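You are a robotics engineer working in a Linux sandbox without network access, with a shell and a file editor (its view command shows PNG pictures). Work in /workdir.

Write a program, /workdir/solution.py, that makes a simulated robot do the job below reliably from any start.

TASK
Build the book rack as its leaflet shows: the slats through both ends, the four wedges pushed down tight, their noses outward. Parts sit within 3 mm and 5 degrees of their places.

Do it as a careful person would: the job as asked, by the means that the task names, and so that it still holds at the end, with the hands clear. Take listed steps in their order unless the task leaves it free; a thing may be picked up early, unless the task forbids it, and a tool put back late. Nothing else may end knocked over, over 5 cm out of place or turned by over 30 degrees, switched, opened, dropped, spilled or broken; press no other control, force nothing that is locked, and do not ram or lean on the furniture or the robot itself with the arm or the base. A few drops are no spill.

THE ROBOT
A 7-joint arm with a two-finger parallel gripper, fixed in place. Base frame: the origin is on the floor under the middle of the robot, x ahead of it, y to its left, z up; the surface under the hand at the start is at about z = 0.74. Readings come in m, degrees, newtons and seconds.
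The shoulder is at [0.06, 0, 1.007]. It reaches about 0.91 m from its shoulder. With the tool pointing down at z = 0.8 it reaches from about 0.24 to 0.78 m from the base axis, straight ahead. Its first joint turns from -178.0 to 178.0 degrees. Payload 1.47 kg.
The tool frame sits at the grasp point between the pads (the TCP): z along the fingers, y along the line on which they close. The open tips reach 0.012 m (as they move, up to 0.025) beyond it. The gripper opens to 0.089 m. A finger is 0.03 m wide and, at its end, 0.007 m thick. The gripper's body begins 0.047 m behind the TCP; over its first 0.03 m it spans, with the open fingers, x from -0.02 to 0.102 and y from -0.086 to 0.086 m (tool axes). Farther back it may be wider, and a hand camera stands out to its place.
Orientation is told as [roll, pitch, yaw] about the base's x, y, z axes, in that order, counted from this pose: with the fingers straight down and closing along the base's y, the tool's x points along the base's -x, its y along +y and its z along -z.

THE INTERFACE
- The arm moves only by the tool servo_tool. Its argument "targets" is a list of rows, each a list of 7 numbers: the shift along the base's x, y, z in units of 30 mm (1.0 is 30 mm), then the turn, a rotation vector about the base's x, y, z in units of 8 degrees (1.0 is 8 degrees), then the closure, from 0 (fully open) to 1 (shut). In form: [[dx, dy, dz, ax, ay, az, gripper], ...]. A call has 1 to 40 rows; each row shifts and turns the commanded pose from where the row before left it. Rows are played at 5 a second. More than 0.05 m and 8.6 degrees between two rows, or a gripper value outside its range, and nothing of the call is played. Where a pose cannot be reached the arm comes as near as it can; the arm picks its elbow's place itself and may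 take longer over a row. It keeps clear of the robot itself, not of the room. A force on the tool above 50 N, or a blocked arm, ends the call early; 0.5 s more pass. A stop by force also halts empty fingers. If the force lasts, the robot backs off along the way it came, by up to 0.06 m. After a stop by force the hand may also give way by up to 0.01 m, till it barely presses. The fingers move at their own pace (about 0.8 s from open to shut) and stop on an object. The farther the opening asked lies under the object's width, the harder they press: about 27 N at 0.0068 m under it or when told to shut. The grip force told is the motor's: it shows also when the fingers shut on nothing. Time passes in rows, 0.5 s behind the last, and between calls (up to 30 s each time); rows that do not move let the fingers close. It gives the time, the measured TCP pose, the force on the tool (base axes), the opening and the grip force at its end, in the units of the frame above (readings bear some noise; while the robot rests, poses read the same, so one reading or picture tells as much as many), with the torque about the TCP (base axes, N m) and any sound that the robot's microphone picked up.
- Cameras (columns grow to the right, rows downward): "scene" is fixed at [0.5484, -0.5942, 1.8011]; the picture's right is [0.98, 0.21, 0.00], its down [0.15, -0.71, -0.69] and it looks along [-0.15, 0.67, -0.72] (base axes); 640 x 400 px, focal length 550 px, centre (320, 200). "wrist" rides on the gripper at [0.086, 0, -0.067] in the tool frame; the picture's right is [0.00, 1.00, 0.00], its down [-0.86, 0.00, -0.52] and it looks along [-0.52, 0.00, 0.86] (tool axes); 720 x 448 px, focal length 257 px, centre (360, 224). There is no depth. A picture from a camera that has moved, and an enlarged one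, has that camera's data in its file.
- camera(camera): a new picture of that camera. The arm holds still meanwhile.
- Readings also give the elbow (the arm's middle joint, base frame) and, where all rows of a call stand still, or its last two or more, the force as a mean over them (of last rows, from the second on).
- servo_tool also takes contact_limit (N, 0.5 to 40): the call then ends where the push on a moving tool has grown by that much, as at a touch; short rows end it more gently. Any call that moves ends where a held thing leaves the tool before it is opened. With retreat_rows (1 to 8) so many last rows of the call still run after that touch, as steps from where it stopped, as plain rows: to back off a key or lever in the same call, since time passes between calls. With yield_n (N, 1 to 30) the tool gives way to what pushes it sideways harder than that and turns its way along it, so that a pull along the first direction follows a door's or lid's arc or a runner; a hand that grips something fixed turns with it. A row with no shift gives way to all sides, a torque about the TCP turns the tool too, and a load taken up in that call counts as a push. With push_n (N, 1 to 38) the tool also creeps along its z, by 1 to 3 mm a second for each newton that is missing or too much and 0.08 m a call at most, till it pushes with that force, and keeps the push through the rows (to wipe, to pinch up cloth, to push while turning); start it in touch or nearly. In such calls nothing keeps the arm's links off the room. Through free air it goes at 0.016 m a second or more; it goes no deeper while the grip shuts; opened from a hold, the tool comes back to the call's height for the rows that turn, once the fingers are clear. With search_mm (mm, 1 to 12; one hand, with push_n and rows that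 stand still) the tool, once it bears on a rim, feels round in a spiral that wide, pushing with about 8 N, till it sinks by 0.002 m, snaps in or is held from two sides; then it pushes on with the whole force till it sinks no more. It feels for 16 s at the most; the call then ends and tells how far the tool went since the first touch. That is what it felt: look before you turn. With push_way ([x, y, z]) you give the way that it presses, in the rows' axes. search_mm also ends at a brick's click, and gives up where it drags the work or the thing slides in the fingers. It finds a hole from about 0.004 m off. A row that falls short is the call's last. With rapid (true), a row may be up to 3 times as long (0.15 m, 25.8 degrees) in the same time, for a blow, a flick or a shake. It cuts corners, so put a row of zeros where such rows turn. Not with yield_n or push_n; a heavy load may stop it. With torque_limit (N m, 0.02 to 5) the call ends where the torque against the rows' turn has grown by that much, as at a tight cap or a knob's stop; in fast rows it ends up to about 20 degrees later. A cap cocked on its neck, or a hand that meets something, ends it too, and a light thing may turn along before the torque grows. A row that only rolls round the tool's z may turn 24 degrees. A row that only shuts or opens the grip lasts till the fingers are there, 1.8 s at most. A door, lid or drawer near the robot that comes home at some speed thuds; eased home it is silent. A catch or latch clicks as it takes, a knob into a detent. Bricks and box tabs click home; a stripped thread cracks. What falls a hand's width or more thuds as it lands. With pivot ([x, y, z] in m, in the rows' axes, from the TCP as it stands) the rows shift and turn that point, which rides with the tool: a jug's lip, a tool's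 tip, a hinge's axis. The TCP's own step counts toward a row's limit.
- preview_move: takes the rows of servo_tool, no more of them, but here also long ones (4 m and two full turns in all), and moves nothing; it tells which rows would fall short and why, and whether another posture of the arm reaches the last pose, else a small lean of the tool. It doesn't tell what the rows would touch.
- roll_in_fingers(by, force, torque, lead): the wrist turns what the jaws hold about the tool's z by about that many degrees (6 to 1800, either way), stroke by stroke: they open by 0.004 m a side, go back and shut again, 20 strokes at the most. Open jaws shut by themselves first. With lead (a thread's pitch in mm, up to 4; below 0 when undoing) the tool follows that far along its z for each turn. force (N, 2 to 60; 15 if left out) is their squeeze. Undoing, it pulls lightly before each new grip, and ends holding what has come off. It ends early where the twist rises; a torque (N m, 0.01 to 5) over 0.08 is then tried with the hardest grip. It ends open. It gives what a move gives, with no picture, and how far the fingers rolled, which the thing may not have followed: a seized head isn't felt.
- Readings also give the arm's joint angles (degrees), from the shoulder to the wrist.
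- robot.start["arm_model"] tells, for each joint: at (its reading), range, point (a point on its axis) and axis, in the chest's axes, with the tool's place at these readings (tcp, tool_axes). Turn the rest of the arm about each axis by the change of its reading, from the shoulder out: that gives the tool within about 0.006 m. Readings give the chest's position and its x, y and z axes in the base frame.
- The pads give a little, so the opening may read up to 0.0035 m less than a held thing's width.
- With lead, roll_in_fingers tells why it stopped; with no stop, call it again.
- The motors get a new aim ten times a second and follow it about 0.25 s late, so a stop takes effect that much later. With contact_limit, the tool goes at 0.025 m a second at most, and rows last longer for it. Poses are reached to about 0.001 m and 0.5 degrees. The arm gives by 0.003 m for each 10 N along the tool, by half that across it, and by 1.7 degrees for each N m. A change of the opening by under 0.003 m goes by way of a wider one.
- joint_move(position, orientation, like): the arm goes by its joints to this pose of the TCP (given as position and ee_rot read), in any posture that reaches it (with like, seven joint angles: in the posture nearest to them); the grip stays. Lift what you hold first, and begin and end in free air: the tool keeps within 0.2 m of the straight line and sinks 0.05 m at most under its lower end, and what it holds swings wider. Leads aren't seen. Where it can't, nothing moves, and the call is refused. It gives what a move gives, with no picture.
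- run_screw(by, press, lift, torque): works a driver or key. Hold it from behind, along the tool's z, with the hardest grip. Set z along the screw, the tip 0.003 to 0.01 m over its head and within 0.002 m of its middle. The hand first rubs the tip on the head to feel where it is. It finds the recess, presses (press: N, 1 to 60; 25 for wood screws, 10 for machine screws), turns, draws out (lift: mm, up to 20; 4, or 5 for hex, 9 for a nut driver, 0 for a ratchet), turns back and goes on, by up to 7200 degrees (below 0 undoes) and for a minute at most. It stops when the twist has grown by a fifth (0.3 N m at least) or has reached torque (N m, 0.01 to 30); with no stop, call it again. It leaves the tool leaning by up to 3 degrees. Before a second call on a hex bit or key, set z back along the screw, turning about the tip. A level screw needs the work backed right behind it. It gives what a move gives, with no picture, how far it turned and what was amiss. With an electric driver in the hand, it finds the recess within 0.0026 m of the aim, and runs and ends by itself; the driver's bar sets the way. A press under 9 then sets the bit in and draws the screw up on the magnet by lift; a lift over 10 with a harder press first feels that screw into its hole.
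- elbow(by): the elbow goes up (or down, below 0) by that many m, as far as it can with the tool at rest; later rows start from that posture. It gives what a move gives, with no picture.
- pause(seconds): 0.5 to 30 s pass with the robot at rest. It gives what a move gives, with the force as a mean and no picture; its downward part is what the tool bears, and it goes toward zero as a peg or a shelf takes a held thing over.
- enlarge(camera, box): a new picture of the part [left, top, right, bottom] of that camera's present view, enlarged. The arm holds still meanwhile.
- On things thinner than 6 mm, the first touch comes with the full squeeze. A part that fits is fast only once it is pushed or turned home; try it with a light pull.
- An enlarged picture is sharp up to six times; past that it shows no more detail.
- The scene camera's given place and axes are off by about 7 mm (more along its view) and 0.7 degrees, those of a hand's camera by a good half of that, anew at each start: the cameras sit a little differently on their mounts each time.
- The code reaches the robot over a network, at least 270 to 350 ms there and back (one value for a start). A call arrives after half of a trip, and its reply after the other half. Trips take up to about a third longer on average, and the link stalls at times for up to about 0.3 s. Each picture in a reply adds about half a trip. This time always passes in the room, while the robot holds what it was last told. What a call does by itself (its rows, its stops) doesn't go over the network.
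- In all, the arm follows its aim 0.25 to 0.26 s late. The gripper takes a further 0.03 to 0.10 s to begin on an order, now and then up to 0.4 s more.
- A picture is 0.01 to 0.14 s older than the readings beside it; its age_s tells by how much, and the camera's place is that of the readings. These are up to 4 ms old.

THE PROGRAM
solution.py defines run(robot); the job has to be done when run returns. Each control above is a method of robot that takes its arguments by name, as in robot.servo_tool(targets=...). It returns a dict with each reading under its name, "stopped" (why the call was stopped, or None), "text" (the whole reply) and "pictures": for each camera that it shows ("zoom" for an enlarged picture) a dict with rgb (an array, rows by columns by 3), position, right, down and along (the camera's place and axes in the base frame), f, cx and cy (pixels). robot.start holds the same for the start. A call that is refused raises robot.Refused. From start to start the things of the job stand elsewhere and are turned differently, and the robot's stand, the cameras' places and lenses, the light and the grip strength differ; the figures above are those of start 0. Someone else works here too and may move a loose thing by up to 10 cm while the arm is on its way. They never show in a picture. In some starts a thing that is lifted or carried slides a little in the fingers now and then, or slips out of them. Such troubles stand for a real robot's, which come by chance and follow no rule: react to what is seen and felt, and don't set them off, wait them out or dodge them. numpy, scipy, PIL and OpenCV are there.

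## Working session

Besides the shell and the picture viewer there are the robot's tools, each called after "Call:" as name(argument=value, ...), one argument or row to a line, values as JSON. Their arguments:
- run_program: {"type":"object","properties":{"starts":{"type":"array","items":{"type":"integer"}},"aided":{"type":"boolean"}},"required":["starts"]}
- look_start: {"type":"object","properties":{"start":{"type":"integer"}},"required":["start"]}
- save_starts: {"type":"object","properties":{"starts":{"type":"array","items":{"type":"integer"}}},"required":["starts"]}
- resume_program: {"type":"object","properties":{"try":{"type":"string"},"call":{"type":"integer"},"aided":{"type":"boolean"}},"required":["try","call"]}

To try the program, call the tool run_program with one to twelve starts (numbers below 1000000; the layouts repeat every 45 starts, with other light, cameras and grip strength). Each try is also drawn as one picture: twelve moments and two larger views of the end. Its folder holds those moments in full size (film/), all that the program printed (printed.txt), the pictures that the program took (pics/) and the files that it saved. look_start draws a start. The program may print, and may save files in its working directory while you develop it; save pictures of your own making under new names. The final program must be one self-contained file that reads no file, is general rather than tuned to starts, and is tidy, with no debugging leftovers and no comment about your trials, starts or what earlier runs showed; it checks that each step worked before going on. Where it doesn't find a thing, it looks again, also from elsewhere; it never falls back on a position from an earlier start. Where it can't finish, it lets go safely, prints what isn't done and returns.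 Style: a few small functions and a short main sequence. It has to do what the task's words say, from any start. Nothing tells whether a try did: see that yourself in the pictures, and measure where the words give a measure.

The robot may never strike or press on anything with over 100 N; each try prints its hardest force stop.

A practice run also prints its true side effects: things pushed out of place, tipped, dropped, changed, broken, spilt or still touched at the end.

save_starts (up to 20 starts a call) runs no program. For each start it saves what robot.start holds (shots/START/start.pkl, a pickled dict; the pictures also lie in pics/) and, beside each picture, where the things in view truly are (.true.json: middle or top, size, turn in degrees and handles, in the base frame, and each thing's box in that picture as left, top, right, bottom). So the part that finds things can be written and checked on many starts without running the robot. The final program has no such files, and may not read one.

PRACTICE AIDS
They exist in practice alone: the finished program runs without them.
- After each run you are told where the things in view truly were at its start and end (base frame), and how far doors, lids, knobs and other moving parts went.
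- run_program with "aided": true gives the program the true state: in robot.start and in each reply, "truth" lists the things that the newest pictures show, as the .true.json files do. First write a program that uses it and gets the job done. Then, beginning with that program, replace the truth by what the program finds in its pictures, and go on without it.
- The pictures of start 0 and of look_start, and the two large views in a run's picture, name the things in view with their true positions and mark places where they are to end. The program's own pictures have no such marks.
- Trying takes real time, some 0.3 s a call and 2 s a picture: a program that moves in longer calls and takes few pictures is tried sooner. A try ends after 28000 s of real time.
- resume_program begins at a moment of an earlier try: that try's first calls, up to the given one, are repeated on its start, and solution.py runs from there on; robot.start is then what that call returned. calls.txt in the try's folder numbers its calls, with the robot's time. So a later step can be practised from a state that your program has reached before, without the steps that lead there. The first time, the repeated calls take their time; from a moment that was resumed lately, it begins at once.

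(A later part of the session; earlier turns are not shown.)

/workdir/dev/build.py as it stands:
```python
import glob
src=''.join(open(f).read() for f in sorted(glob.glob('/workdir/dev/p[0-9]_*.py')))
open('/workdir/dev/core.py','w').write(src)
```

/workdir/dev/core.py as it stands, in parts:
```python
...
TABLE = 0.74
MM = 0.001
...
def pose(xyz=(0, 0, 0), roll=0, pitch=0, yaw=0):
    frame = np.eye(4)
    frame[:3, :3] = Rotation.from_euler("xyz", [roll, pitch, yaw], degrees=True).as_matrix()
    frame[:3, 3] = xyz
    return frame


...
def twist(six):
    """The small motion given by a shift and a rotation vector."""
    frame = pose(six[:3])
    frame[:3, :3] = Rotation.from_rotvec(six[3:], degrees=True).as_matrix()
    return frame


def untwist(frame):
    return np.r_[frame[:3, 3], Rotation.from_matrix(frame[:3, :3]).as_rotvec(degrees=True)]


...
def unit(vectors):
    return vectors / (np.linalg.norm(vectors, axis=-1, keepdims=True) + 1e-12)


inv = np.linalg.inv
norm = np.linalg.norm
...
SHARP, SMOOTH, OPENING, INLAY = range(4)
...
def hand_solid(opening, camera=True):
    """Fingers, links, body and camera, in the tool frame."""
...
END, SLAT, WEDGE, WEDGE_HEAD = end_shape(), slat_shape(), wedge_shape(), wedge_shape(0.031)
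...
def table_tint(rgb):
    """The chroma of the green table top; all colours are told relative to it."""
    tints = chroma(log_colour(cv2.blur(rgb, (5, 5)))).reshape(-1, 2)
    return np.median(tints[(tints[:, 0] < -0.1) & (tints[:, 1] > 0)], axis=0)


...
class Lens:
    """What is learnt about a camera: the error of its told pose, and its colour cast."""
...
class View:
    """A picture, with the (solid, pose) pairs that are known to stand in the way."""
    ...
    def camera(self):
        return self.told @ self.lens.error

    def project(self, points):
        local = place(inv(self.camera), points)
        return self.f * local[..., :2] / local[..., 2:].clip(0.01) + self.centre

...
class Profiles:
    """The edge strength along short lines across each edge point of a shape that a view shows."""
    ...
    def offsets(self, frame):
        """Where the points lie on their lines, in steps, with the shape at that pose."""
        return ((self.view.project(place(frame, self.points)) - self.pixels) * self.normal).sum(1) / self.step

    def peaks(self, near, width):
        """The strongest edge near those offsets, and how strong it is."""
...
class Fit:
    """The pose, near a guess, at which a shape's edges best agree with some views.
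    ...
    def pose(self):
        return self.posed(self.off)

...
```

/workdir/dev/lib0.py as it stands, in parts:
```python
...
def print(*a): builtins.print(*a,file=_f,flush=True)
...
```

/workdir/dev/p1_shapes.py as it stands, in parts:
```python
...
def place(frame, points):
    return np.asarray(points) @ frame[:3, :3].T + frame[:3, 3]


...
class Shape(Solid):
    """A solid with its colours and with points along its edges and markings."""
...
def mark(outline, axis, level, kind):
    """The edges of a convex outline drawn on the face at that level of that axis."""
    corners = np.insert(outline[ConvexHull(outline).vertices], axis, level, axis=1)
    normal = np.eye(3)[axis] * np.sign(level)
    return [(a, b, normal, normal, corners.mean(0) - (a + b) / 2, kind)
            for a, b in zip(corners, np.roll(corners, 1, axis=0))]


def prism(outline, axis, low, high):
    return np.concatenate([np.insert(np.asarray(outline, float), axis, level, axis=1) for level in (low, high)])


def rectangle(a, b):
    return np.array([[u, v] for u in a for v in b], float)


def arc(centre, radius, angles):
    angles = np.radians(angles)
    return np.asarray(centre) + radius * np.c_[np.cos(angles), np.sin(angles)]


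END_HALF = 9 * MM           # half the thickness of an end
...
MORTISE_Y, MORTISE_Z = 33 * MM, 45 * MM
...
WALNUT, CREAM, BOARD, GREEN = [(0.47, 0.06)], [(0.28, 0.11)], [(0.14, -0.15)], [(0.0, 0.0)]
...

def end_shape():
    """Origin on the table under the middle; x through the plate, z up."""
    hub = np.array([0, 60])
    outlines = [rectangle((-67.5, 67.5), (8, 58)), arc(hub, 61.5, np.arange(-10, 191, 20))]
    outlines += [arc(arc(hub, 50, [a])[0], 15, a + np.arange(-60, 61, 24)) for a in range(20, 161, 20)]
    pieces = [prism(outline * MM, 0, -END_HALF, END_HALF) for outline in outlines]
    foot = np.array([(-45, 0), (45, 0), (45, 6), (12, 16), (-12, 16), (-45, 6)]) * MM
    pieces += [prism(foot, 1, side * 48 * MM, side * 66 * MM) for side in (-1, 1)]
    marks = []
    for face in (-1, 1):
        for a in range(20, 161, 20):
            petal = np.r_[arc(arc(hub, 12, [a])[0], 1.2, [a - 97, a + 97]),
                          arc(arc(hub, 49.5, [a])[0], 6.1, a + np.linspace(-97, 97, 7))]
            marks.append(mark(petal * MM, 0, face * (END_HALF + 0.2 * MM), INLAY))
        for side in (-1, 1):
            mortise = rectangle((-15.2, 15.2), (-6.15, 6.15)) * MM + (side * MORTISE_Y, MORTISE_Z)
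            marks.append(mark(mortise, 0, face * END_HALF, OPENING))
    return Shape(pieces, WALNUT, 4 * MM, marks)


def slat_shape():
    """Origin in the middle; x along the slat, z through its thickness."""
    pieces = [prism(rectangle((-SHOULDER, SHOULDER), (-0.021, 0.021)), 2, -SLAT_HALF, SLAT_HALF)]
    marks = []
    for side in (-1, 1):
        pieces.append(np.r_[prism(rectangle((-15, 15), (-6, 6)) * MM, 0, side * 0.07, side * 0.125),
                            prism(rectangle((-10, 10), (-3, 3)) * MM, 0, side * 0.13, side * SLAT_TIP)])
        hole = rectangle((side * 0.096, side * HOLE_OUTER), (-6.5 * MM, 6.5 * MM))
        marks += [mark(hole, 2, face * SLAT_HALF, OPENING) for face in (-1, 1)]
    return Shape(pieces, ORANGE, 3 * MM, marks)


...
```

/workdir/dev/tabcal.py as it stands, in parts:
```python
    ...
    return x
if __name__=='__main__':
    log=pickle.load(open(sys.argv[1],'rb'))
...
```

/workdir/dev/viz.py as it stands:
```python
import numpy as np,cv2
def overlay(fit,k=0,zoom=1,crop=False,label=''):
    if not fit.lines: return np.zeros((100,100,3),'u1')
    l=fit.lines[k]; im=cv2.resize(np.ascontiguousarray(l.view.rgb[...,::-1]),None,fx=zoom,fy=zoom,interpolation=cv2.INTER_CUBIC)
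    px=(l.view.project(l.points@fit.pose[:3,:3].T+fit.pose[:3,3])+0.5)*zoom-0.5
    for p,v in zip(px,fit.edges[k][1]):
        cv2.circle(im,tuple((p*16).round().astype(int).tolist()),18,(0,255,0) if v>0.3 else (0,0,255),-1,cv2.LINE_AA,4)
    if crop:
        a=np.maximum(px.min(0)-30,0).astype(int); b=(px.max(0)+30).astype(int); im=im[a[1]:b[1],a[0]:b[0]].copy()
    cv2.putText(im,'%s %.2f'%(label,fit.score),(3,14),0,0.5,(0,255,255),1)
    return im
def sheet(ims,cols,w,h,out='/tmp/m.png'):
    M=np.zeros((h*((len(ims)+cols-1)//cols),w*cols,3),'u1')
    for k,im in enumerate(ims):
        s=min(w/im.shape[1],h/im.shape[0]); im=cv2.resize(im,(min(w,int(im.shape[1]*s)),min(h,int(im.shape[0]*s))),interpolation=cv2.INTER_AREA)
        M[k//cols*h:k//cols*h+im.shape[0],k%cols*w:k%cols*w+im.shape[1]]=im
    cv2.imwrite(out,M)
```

View /tmp/m.png

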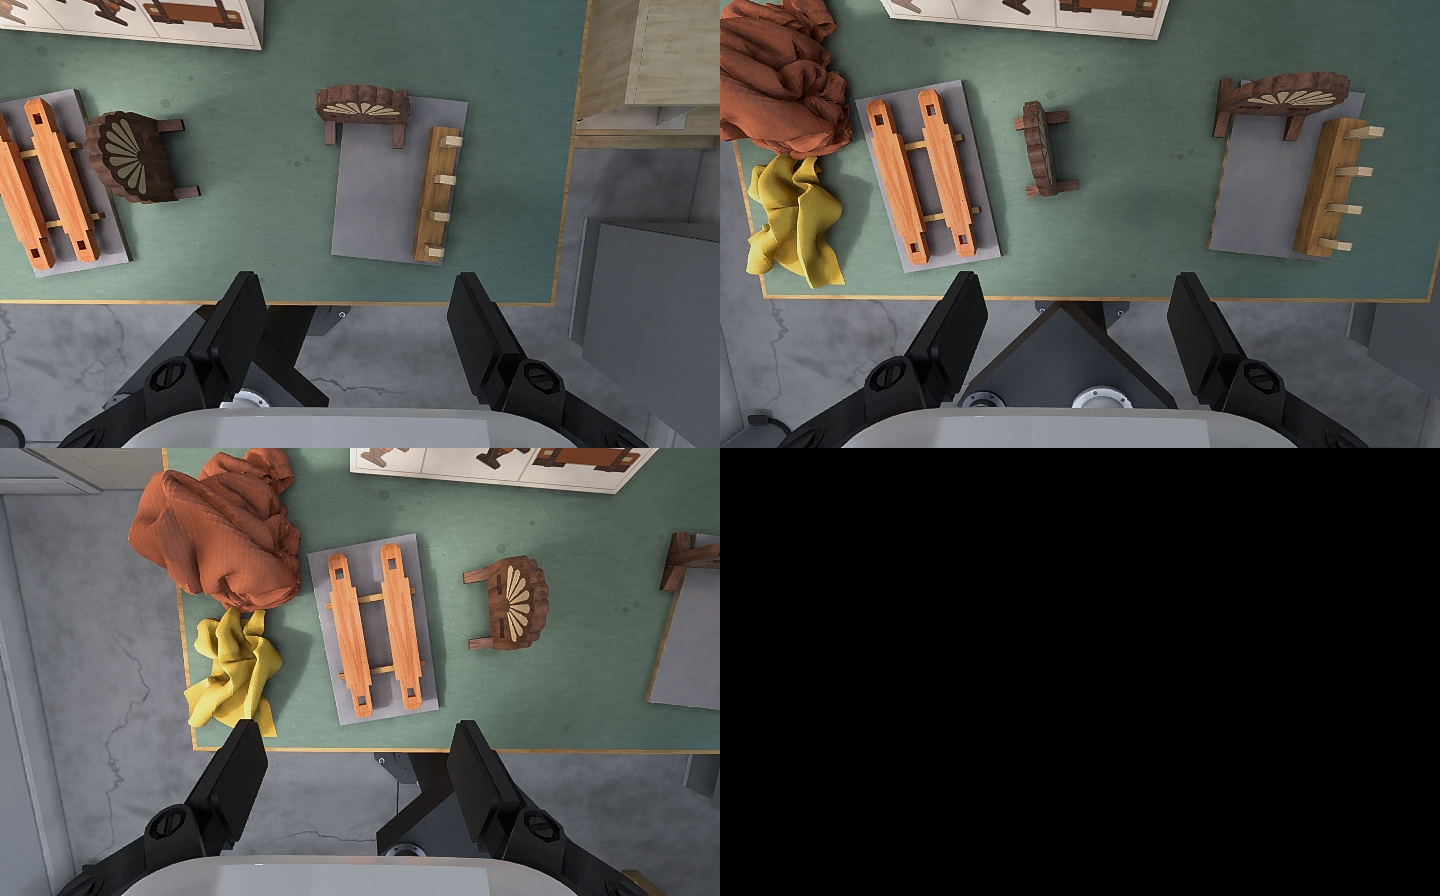

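```bash
cd /workdir/dev; python3 build.py; cat > /tmp/load.py <<'E'
import sys,pickle
sys.path.insert(0,'/workdir/dev')
from core import *
import viz
CAL=pickle.load(open('/workdir/dev/tabcal.pkl','rb'))
def tool_pose(p): return pose(p['tcp'],*p['rot'])@pose(pitch=180)
def lens_for(s,log):
    l=Lens(table_tint(log[0]['rgb']))
    x=np.array(CAL[s]); l.error=twist(np.r_[x[:3],np.degrees(x[3:6])]); return l,x[6]
def views(log,lens):
    return [View(p,lens,tool_pose(p),[(hand_solid(p['width'],False),tool_pose(p))]) for p in log]
E
cat > /tmp/a.py <<'E'
exec(open('/tmp/load.py').read())
print(CAL)
s=11
log=pickle.load(open(f'/workdir/runs/010_start{s}/log.pkl','rb'))
lens,dz=lens_for(s,log)
V=views([p for p in log if p['tag']=='end'],lens)[1::2]
e=min([t for t in log[0]['truth'] if t['name']=='rack end'],key=lambda t:np.hypot(t['centre'][0]-0.36,t['centre'][1]-0.36)); print(e)
g=pose((*e['centre'][:2],TABLE),yaw=e['yaw'])
f=Fit(END,g,V,[2,2,2,1,1,1]); print(untwist(inv(g)@f.pose)*[1e3,1e3,1e3,1,1,1],f.score)
viz.sheet([viz.overlay(f,k,zoom=1) for k in (0,2,3,4,7,9)],2,900,560)
print(V[0].rgb.shape)
E
rm -f /tmp/m.png; python3 /tmp/a.py; python3 -c "
import pickle;s=pickle.load(open('/workdir/shots/0/start.pkl','rb'));print(s['arm_model'])"
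```

```text
{11: array([-0.00251527,  0.00119844,  0.00137433,  0.00100175, -0.00585814,
        0.00358366,  0.00086873]), 17: array([-0.0002175 ,  0.00043159,  0.00106451,  0.00541889, -0.00817214,
        0.00565284,  0.00067728]), 12: array([ 0.00250501,  0.00333964, -0.00855235, -0.00164397, -0.00793405,
       -0.00828323,  0.00136713])}
{'name': 'rack end', 'centre': [0.357, 0.375, 0.802], 'size': [0.09, 0.135, 0.124], 'yaw': -159.0, 'tilt': 0, 'foot_top_z': [0.74, 0.864]}
[-0.30632186  0.66628128  0.96672131  0.15682095  0.04145492  0.16556223] 0.5173322248493467
(448, 720, 3)
{'at': [63.73, -19.56, 3.58, 125.38, 1.18, 74.16, -113.2], 'range': [[-175.0, 175.0], [-116.0, 118.0], [-175.0, 175.0], [-3.0, 181.0], [-175.0, 175.0], [-95.0, 178.0], [-175.0, 175.0]], 'point': [[0.06, 0.0, 0.0], [0.06, 0.0, 0.0], [0.0166, -0.088, 0.2761], [0.0355, -0.0423, 0.2936], [0.1723, 0.2806, 0.2747], [0.1723, 0.2806, 0.2747], [0.2024, 0.3504, 0.1776]], 'axis': [[0.0, 0.0, 1.0], [-0.8967, 0.4426, 0.0], [-0.1482, -0.3003, 0.9423], [-0.921, 0.389, -0.0209], [0.3796, 0.884, -0.273], [-0.919, 0.3942, -0.0012], [0.001, -0.0005, -1.0]], 'slides': [False, False, False, False, False, False, False], 'tcp': [0.2025, 0.3503, 0.0279], 'tool_axes': [[-1.0, 0.0004, -0.001], [0.0004, 1.0, -0.0005], [0.001, -0.0005, -1.0]]}
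```

View /tmp/m.png

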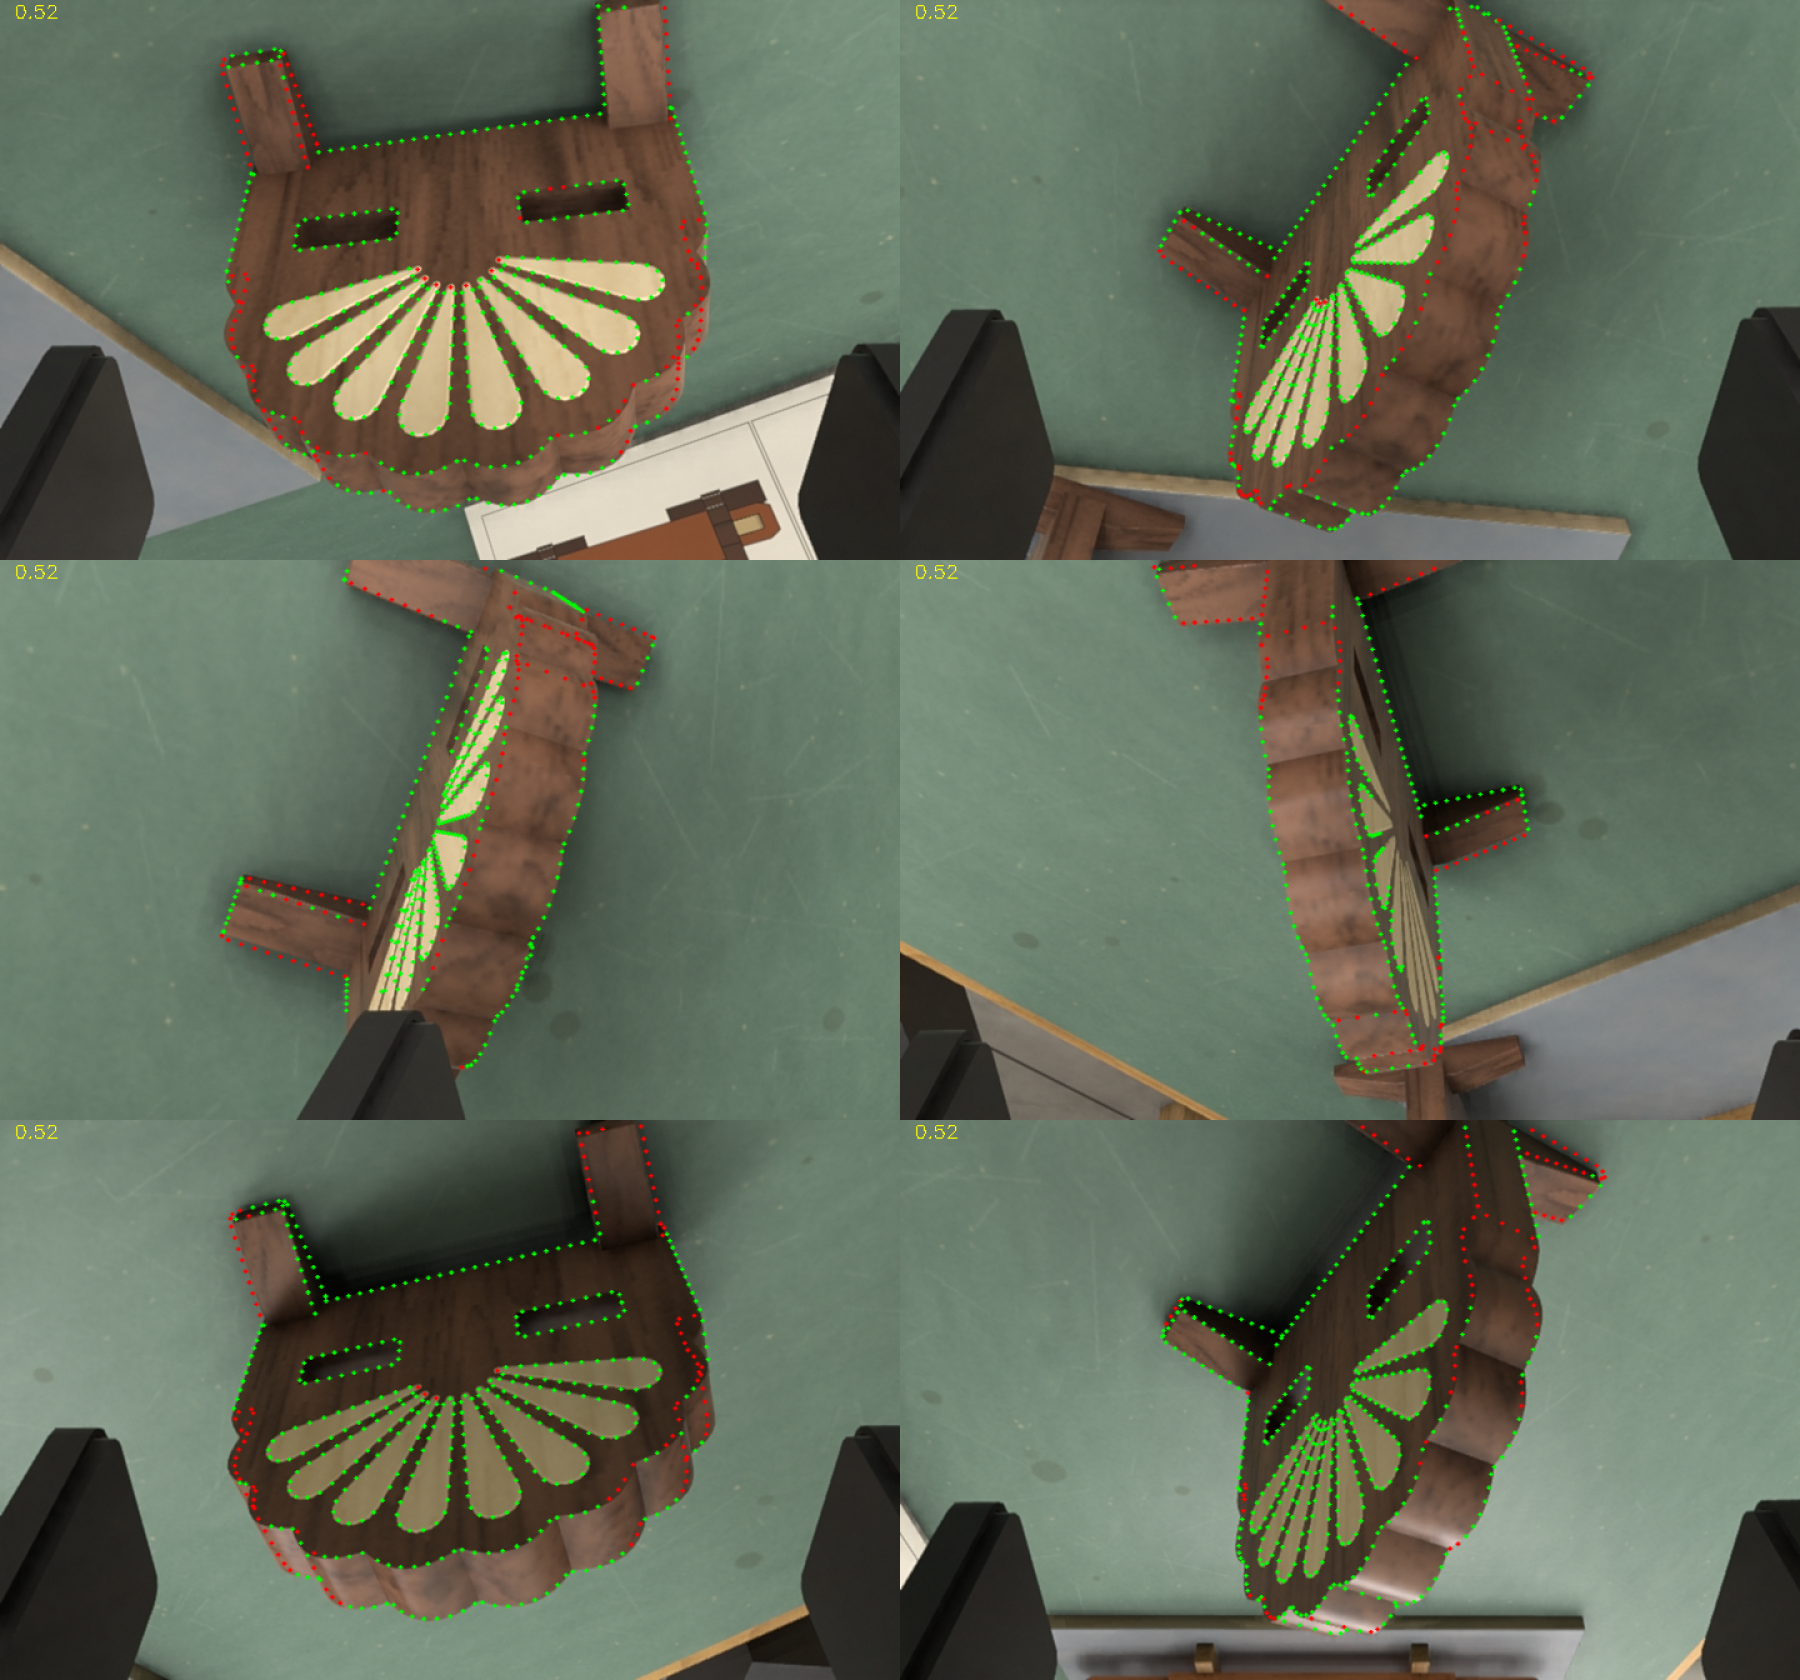

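```bash
cat > /tmp/reg.py <<'E'
exec(open('/tmp/load.py').read())
import core
def regress(shape,fits,keyf,lensfree=True,minn=8,wide=0.8*MM):
    """fits: list of Fit (each its own pose, lens shared by identity)"""
    keys={};rows=[]
    lenses=[]
    for f in fits:
        if not any(f.lines[0].view.lens is l for l in lenses): lenses.append(f.lines[0].view.lens)
    tree=cKDTree(shape.points)
    for i,f in enumerate(fits):
        for view in [l.view for l in f.lines]:
            l=Profiles(shape,f.pose,view,2.5*wide,getattr(f,'blk',()))
            found,val=l.peaks(np.zeros(len(l.points)),wide*l.scale/l.step)
            idx=tree.query(l.points)[1]
            k=l.step/l.scale*1e3
            sc=np.array([MM,MM,MM,1,1,1])
            Jp=np.array([l.offsets(f.pose@twist(0.01*a*sc))*100*k for a in np.eye(6)]).T
            e0=view.lens.error.copy(); Jl=[]
            for a in np.eye(6):
                view.lens.error=e0@twist(0.01*a*sc); Jl.append(l.offsets(f.pose)*100*k)
            view.lens.error=e0; Jl=np.array(Jl).T
            li=[view.lens is x for x in lenses].index(True)
            for j,m in enumerate(idx):
                if val[j]<0.3: continue
                p=shape.points[m]; ent=[]
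                if shape.kind[m]>=OPENING:
                    n=-unit(shape.inward[m]-shape.along[m]*(shape.inward[m]@shape.along[m]))
                    ent.append((keyf(p,n,shape.kind[m]),Jp[j,:3]@n))
                    ent.append((keyf(p,shape.first[m],0) if shape.kind[m]==OPENING else 'inlay level',Jp[j,:3]@shape.first[m]))
                elif shape.kind[m]==SMOOTH:
                    n=unit(shape.first[m]+shape.second[m]); ent.append((keyf(p,n,1),Jp[j,:3]@n))
                else:
                    D=np.linalg.pinv(np.array([shape.first[m],shape.second[m]]))
                    ent+=[(keyf(p,shape.first[m],0),Jp[j,:3]@D[:,0]),(keyf(p,shape.second[m],0),Jp[j,:3]@D[:,1])]
                for kk,_ in ent: keys.setdefault(kk,len(keys))
                rows.append((i,li,Jp[j],Jl[j],ent,found[j]*k,val[j]))
    n0=6*len(fits);n1=n0+6*len(lenses);N=n1+len(keys)
    A=np.zeros((len(rows),N));b=np.zeros(len(rows));w=b.copy()
    for r,(i,li,jp,jl,ent,y,v) in enumerate(rows):
        A[r,6*i:6*i+6]=jp;A[r,n0+6*li:n0+6*li+6]=jl;b[r]=y;w[r]=v
        for kk,c in ent: A[r,n1+keys[kk]]+=c
    prior=np.r_[np.full(n0,1e-3),np.full(n1-n0,1e-2 if lensfree else 1e6),np.full(len(keys),0.5)]
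    x=np.zeros(N)
    for s in (1,.7,.5,.3,.3,.2,.2):
        ww=w**2/(1+((A@x-b)/s)**2); x=np.linalg.solve((A.T*ww)@A+np.diag(prior),(A.T*ww)@b)
    res=A@x-b
    print('median res',np.median(abs(res)).round(3))
    for i,f in enumerate(fits): print('pose',untwist(f.pose@twist(x[6*i:6*i+6]*sc)).round(5),x[6*i:6*i+6].round(2))
    for i,l in enumerate(lenses): print('lens',(untwist(l.error)/sc).round(2),'->',(untwist(l.error)/sc+x[n0+6*i:n0+6*i+6]).round(2))
    for kk in sorted(keys,key=str):
        c=abs(A[:,n1+keys[kk]])>0.3
        if c.sum()>=minn: print(kk,c.sum(),x[n1+keys[kk]].round(2),'res',np.median(abs(res[c])).round(2))
def end_key(p,n,kind):
    p=p*1e3; s=np.array([np.sign(p[0]) or 1,np.sign(p[1]) or 1,1]); p=p*s;n=n*s
    if kind==INLAY:
        r=p[1:]-[0,60]; a=np.degrees(np.arctan2(r[1],r[0])); R=norm(r)
        return 'petal %s'%('root' if n[1:]@r/R<-.8 else 'tip' if n[1:]@r/R>.8 else 'corner' if R>50 else 'side in' if R<25 else 'side mid' if R<38 else 'side out')
    if kind==OPENING: return 'mortise %s'%n.round(0).astype(int)
    if p[2]>58.5 and abs(n[0])<0.5:
        r=p[1:]-[0,60]; a=np.degrees(np.arctan2(r[1],r[0]))
        return 'lobe low %d'%(a//5*5) if a<25 else 'lobe %d'%(abs((a+10)%20-10)//3*3)
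    return 'face %s %.1f'%((n+0).round(1)+0,n@p)
if __name__=='__main__':
    fits=[]
    for s in (11,17):
        log=pickle.load(open(f'/workdir/runs/010_start{s}/log.pkl','rb'))
        lens,dz=lens_for(s,log)
        V=views([p for p in log if p['tag']=='end'],lens)[1::2]
        e=min([t for t in log[0]['truth'] if t['name']=='rack end'],key=lambda t:np.hypot(t['centre'][0]-0.36,t['centre'][1]-0.36))
        g=pose((*e['centre'][:2],TABLE),yaw=e['yaw']); print(e['centre'],e['yaw'])
        fits.append(Fit(END,g,V,[2,2,2,1,1,1]))
    regress(END,fits,end_key)
E
python3 /tmp/reg.py
```

```text
[0.357, 0.375, 0.802] -159.0
[0.377, 0.424, 0.802] 123.0
median res 0.115
pose [ 3.5742000e-01  3.7465000e-01  7.4065000e-01 -1.7480000e-02
 -4.9430000e-02 -1.5876799e+02] [ 0.04 -0.19 -0.32 -0.12 -0.06  0.07]
pose [ 3.7729000e-01  4.2433000e-01  7.4060000e-01 -1.0378000e-01
 -8.6580000e-02  1.2308835e+02] [ 0.08  0.18 -0.21  0.13 -0.04 -0.1 ]
lens [-2.52  1.2   1.37  0.06 -0.34  0.21] -> [-2.72  1.11  1.34  0.06 -0.3   0.16]
lens [-0.22  0.43  1.06  0.31 -0.47  0.32] -> [-0.15  0.32  1.24  0.28 -0.46  0.43]
face [ 0.  0. -1.] -8.0 167 0.11 res 0.08
face [ 0.  0. -1.] 0.0 146 -0.28 res 0.14
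face [ 0. -1.  0.] -48.0 703 0.57 res 0.21
face [0. 0. 1.] 16.0 24 0.01 res 0.21
face [0. 0. 1.] 58.0 17 -0.05 res 0.41
face [0. 1. 0.] 66.0 383 -0.99 res 0.22
face [0. 1. 0.] 67.5 432 -0.12 res 0.11
face [0.3 0.  1. ] 18.8 403 0.44 res 0.24
face [1. 0. 0.] 45.0 323 -0.2 res 0.13
face [1. 0. 0.] 9.0 3022 -0.04 res 0.12
inlay level 2815 -0.05 res 0.09
lobe 0 357 0.54 res 0.17
lobe 3 288 0.32 res 0.14
lobe 6 375 0.16 res 0.23
lobe 9 242 0.12 res 0.21
lobe low 0 8 0.06 res 0.1
lobe low 10 8 0.14 res 0.87
lobe low 15 23 0.48 res 0.46
lobe low 20 92 0.66 res 0.17
mortise [ 0  0 -1] 128 -0.15 res 0.11
mortise [ 0 -1  0] 75 0.01 res 0.11
mortise [0 0 1] 151 -0.14 res 0.08
mortise [0 1 0] 73 -0.0 res 0.1
petal corner 449 0.21 res 0.12
petal root 101 0.72 res 0.12
petal side in 629 -0.05 res 0.07
petal side mid 641 -0.04 res 0.08
petal side out 663 -0.03 res 0.08
petal tip 222 0.47 res 0.08
```

```bash
cat > /tmp/b.py <<'E'
exec(open('/tmp/load.py').read())
ims=[]
for s,P in ((11,pose((.35742,.37465,.7406),yaw=-158.77)),(17,pose((.37729,.42433,.7406),yaw=123.09))):
    log=pickle.load(open(f'/workdir/runs/010_start{s}/log.pkl','rb'))
    lens,dz=lens_for(s,log)
    V=views([p for p in log if p['tag']=='end'],lens)[1::2]
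    eyes=np.array([unit(place(inv(P),v.camera[:3,3])-[0,0,.06]) for v in V])
    print(eyes.round(2))
    for k in np.argsort(-abs(eyes[:,0]))[:2]:
        v=V[k]; sx=np.sign(eyes[k,0]); S=6
        Y,Z=np.meshgrid(np.arange(-75*S,75*S)/S,np.arange(130*S,-5*S,-1)/S)
        uv=v.project(place(P,np.stack([np.full_like(Y,9*sx),Y,Z],-1)*MM)).astype('f4')
        im=cv2.remap(np.ascontiguousarray(v.rgb[...,::-1]),uv[...,0],uv[...,1],cv2.INTER_CUBIC)
        im=(255*(im/255.)**0.6).astype('u1')
        for g in range(-70,71,10):
            for h in range(0,130,10): cv2.circle(im,((g+75)*S,(130-h)*S),1,(255,255,0),-1)
        for p in END.points[(abs(END.points[:,0]-9*MM)<.5*MM)]:
            cv2.circle(im,(int((p[1]*1e3+75)*S),int((130-p[2]*1e3)*S)),1,(0,0,255),-1)
        ims.append(im)
viz.sheet(ims,2,900,810)
E
rm -f /tmp/m.png; python3 /tmp/b.py
```

```text
[[ 0.75 -0.12  0.65]
 [ 0.09 -0.01  1.  ]
 [ 0.34 -0.54  0.77]
 [ 0.18 -0.28  0.94]
 [-0.17 -0.68  0.71]
 [-0.14 -0.09  0.99]
 [-0.43 -0.26  0.87]
 [-0.62  0.15  0.77]
 [-0.17  0.28  0.94]
 [-0.39  0.65  0.65]
 [ 0.07  0.33  0.94]]
[[ 0.26  0.72  0.65]
 [ 0.03  0.08  1.  ]
 [ 0.6   0.22  0.77]
 [ 0.32  0.12  0.94]
 [ 0.63 -0.3   0.71]
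 [ 0.06 -0.16  0.99]
 [ 0.17 -0.47  0.87]
 [-0.27 -0.58  0.77]
 [-0.32 -0.12  0.94]
 [-0.72 -0.26  0.65]
 [-0.31  0.14  0.94]]
```

View /tmp/m.png

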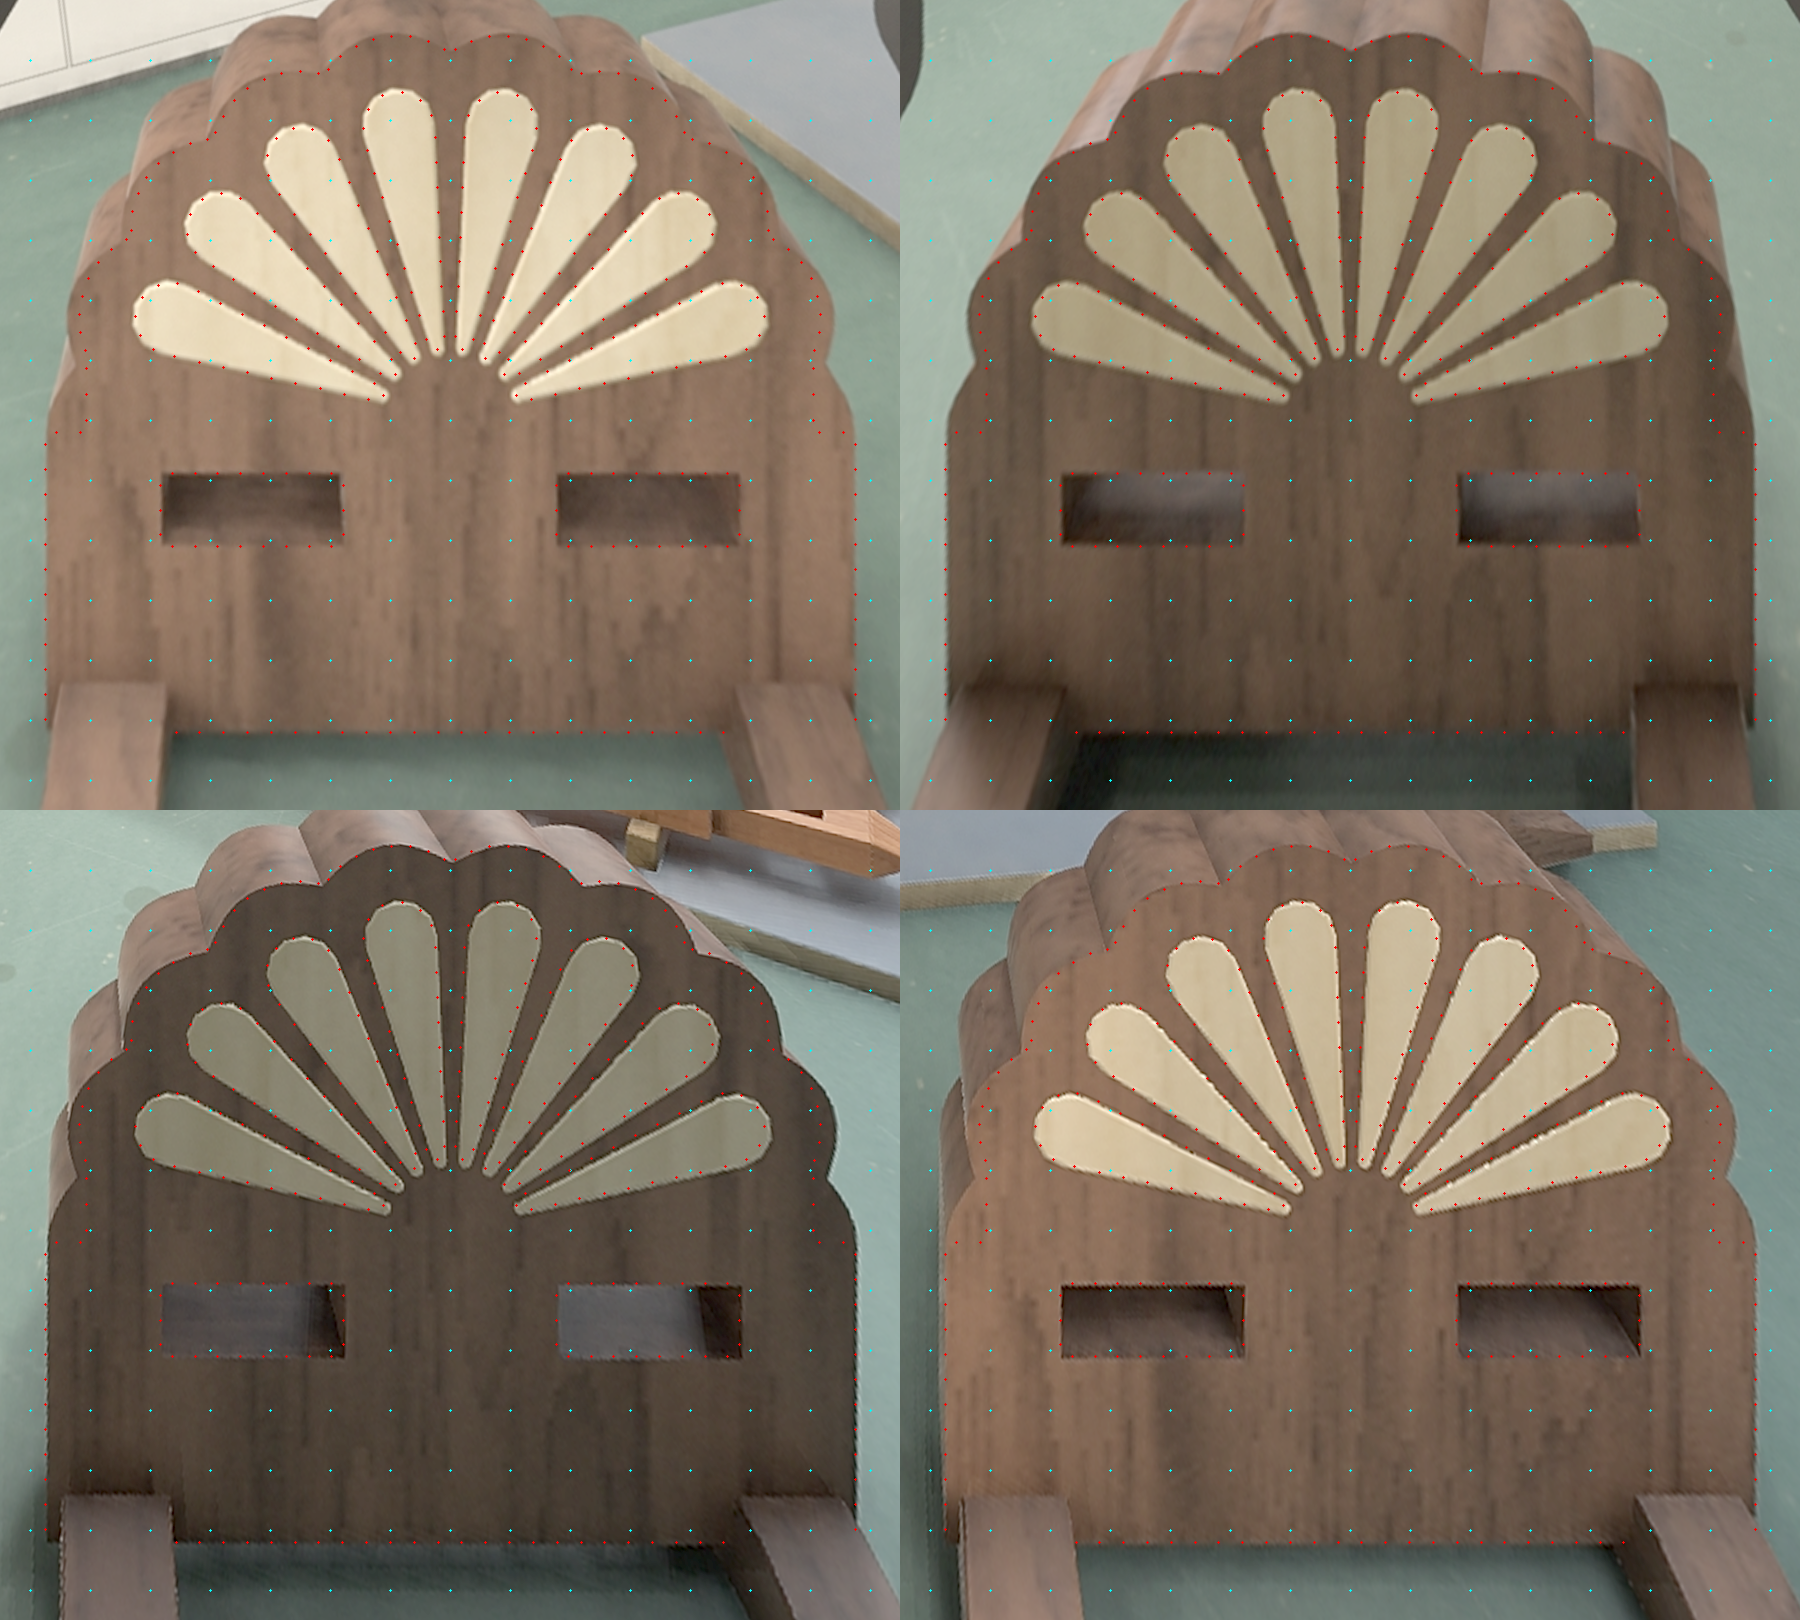

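```bash
cd /workdir/dev; python3 - <<'E'
s=open('p1_shapes.py').read()
a=s.index('def end_shape'); b=s.index('def slat_shape')
s=s[:a]+'''def end_shape():
    """Origin on the table under the middle; x through the plate, z up."""
    hub, oval = np.array([0, 60]), np.array([1.044, 1])
    outlines = [rectangle((-67.4, 67.4), (8, 60)), arc((0, 0), 61, np.arange(-10, 191, 20)) * oval + hub]
    outlines += [arc(arc((0, 0), 50.2, [a])[0] * oval + hub, 15, a + np.arange(-60, 61, 20)) for a in range(0, 181, 20)]
    pieces = [prism(outline * MM, 0, -END_HALF, END_HALF) for outline in outlines]
    foot = np.array([(-44.9, 0), (44.9, 0), (44.9, 6.5), (12, 16.3), (-12, 16.3), (-44.9, 6.5)]) * MM
    pieces += [prism(foot, 1, side * 47.5 * MM, side * 64.7 * MM) for side in (-1, 1)]
    marks = []
    for face in (-1, 1):
        for a in range(20, 161, 20):
            petal = np.r_[arc(arc(hub, 11.4, [a])[0], 1.1, [a - 97, a + 97]),
                          arc(arc(hub, 50, [a])[0], 6.1, a + np.linspace(-97, 97, 7))]
            marks.append(mark(petal * MM, 0, face * (END_HALF + 0.15 * MM), INLAY))
        for side in (-1, 1):
            mortise = rectangle((-15.2, 15.2), (-6.05, 6.05)) * MM + (side * MORTISE_Y, MORTISE_Z)
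            marks.append(mark(mortise, 0, face * END_HALF, OPENING))
    return Shape(pieces, WALNUT, 4 * MM, marks)


'''+s[b:]
open('p1_shapes.py','w').write(s)
E
python3 build.py; python3 /tmp/reg.py; rm -f /tmp/m.png; python3 /tmp/a.py | tail -2
```

```text
[0.357, 0.375, 0.802] -159.0
[0.377, 0.424, 0.802] 123.0
median res 0.107
pose [ 3.5737000e-01  3.7472000e-01  7.4062000e-01 -3.4330000e-02
  1.2690000e-02 -1.5878669e+02] [ 0.    0.04 -0.22  0.01 -0.    0.03]
pose [ 3.7726000e-01  4.2434000e-01  7.4054000e-01 -8.0010000e-02
 -8.2890000e-02  1.2309869e+02] [ 0.03 -0.04 -0.05 -0.01  0.   -0.09]
lens [-2.52  1.2   1.37  0.06 -0.34  0.21] -> [-2.69  0.99  1.28  0.04 -0.3   0.18]
lens [-0.22  0.43  1.06  0.31 -0.47  0.32] -> [-0.18  0.34  1.24  0.29 -0.46  0.42]
face [ 0.  0. -1.] -8.0 171 0.16 res 0.08
face [ 0.  0. -1.] 0.0 156 -0.5 res 0.08
face [ 0. -1.  0.] -47.5 764 0.26 res 0.13
face [0. 0. 1.] 16.3 39 -0.25 res 0.22
face [0. 1. 0.] 64.7 562 0.03 res 0.16
face [0. 1. 0.] 67.4 408 -0.01 res 0.11
face [0.3 0.  1. ] 19.0 467 0.21 res 0.14
face [1. 0. 0.] 44.9 349 -0.12 res 0.13
face [1. 0. 0.] 9.0 2458 -0.06 res 0.1
inlay level 3043 0.0 res 0.08
lobe 0 275 0.02 res 0.2
lobe 3 331 -0.19 res 0.2
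lobe 6 226 -0.09 res 0.12
lobe 9 71 -0.08 res 0.25
lobe low 0 94 -0.31 res 0.21
lobe low 10 92 0.06 res 0.2
lobe low 15 90 -0.25 res 0.24
lobe low 20 52 -0.53 res 0.16
lobe low 5 26 -0.52 res 0.28
mortise [ 0  0 -1] 129 -0.0 res 0.09
mortise [ 0 -1  0] 76 -0.0 res 0.1
mortise [0 0 1] 150 -0.09 res 0.06
mortise [0 1 0] 74 0.01 res 0.09
petal corner 449 0.03 res 0.09
petal root 101 0.25 res 0.08
petal side in 839 -0.03 res 0.08
petal side mid 644 0.0 res 0.08
petal side out 664 0.02 res 0.08
petal tip 222 0.03 res 0.08
[-0.24683831  0.35678374  0.83655109 -0.02075027 -0.01970512  0.1809363 ] 0.6365161603661407
(448, 720, 3)
```

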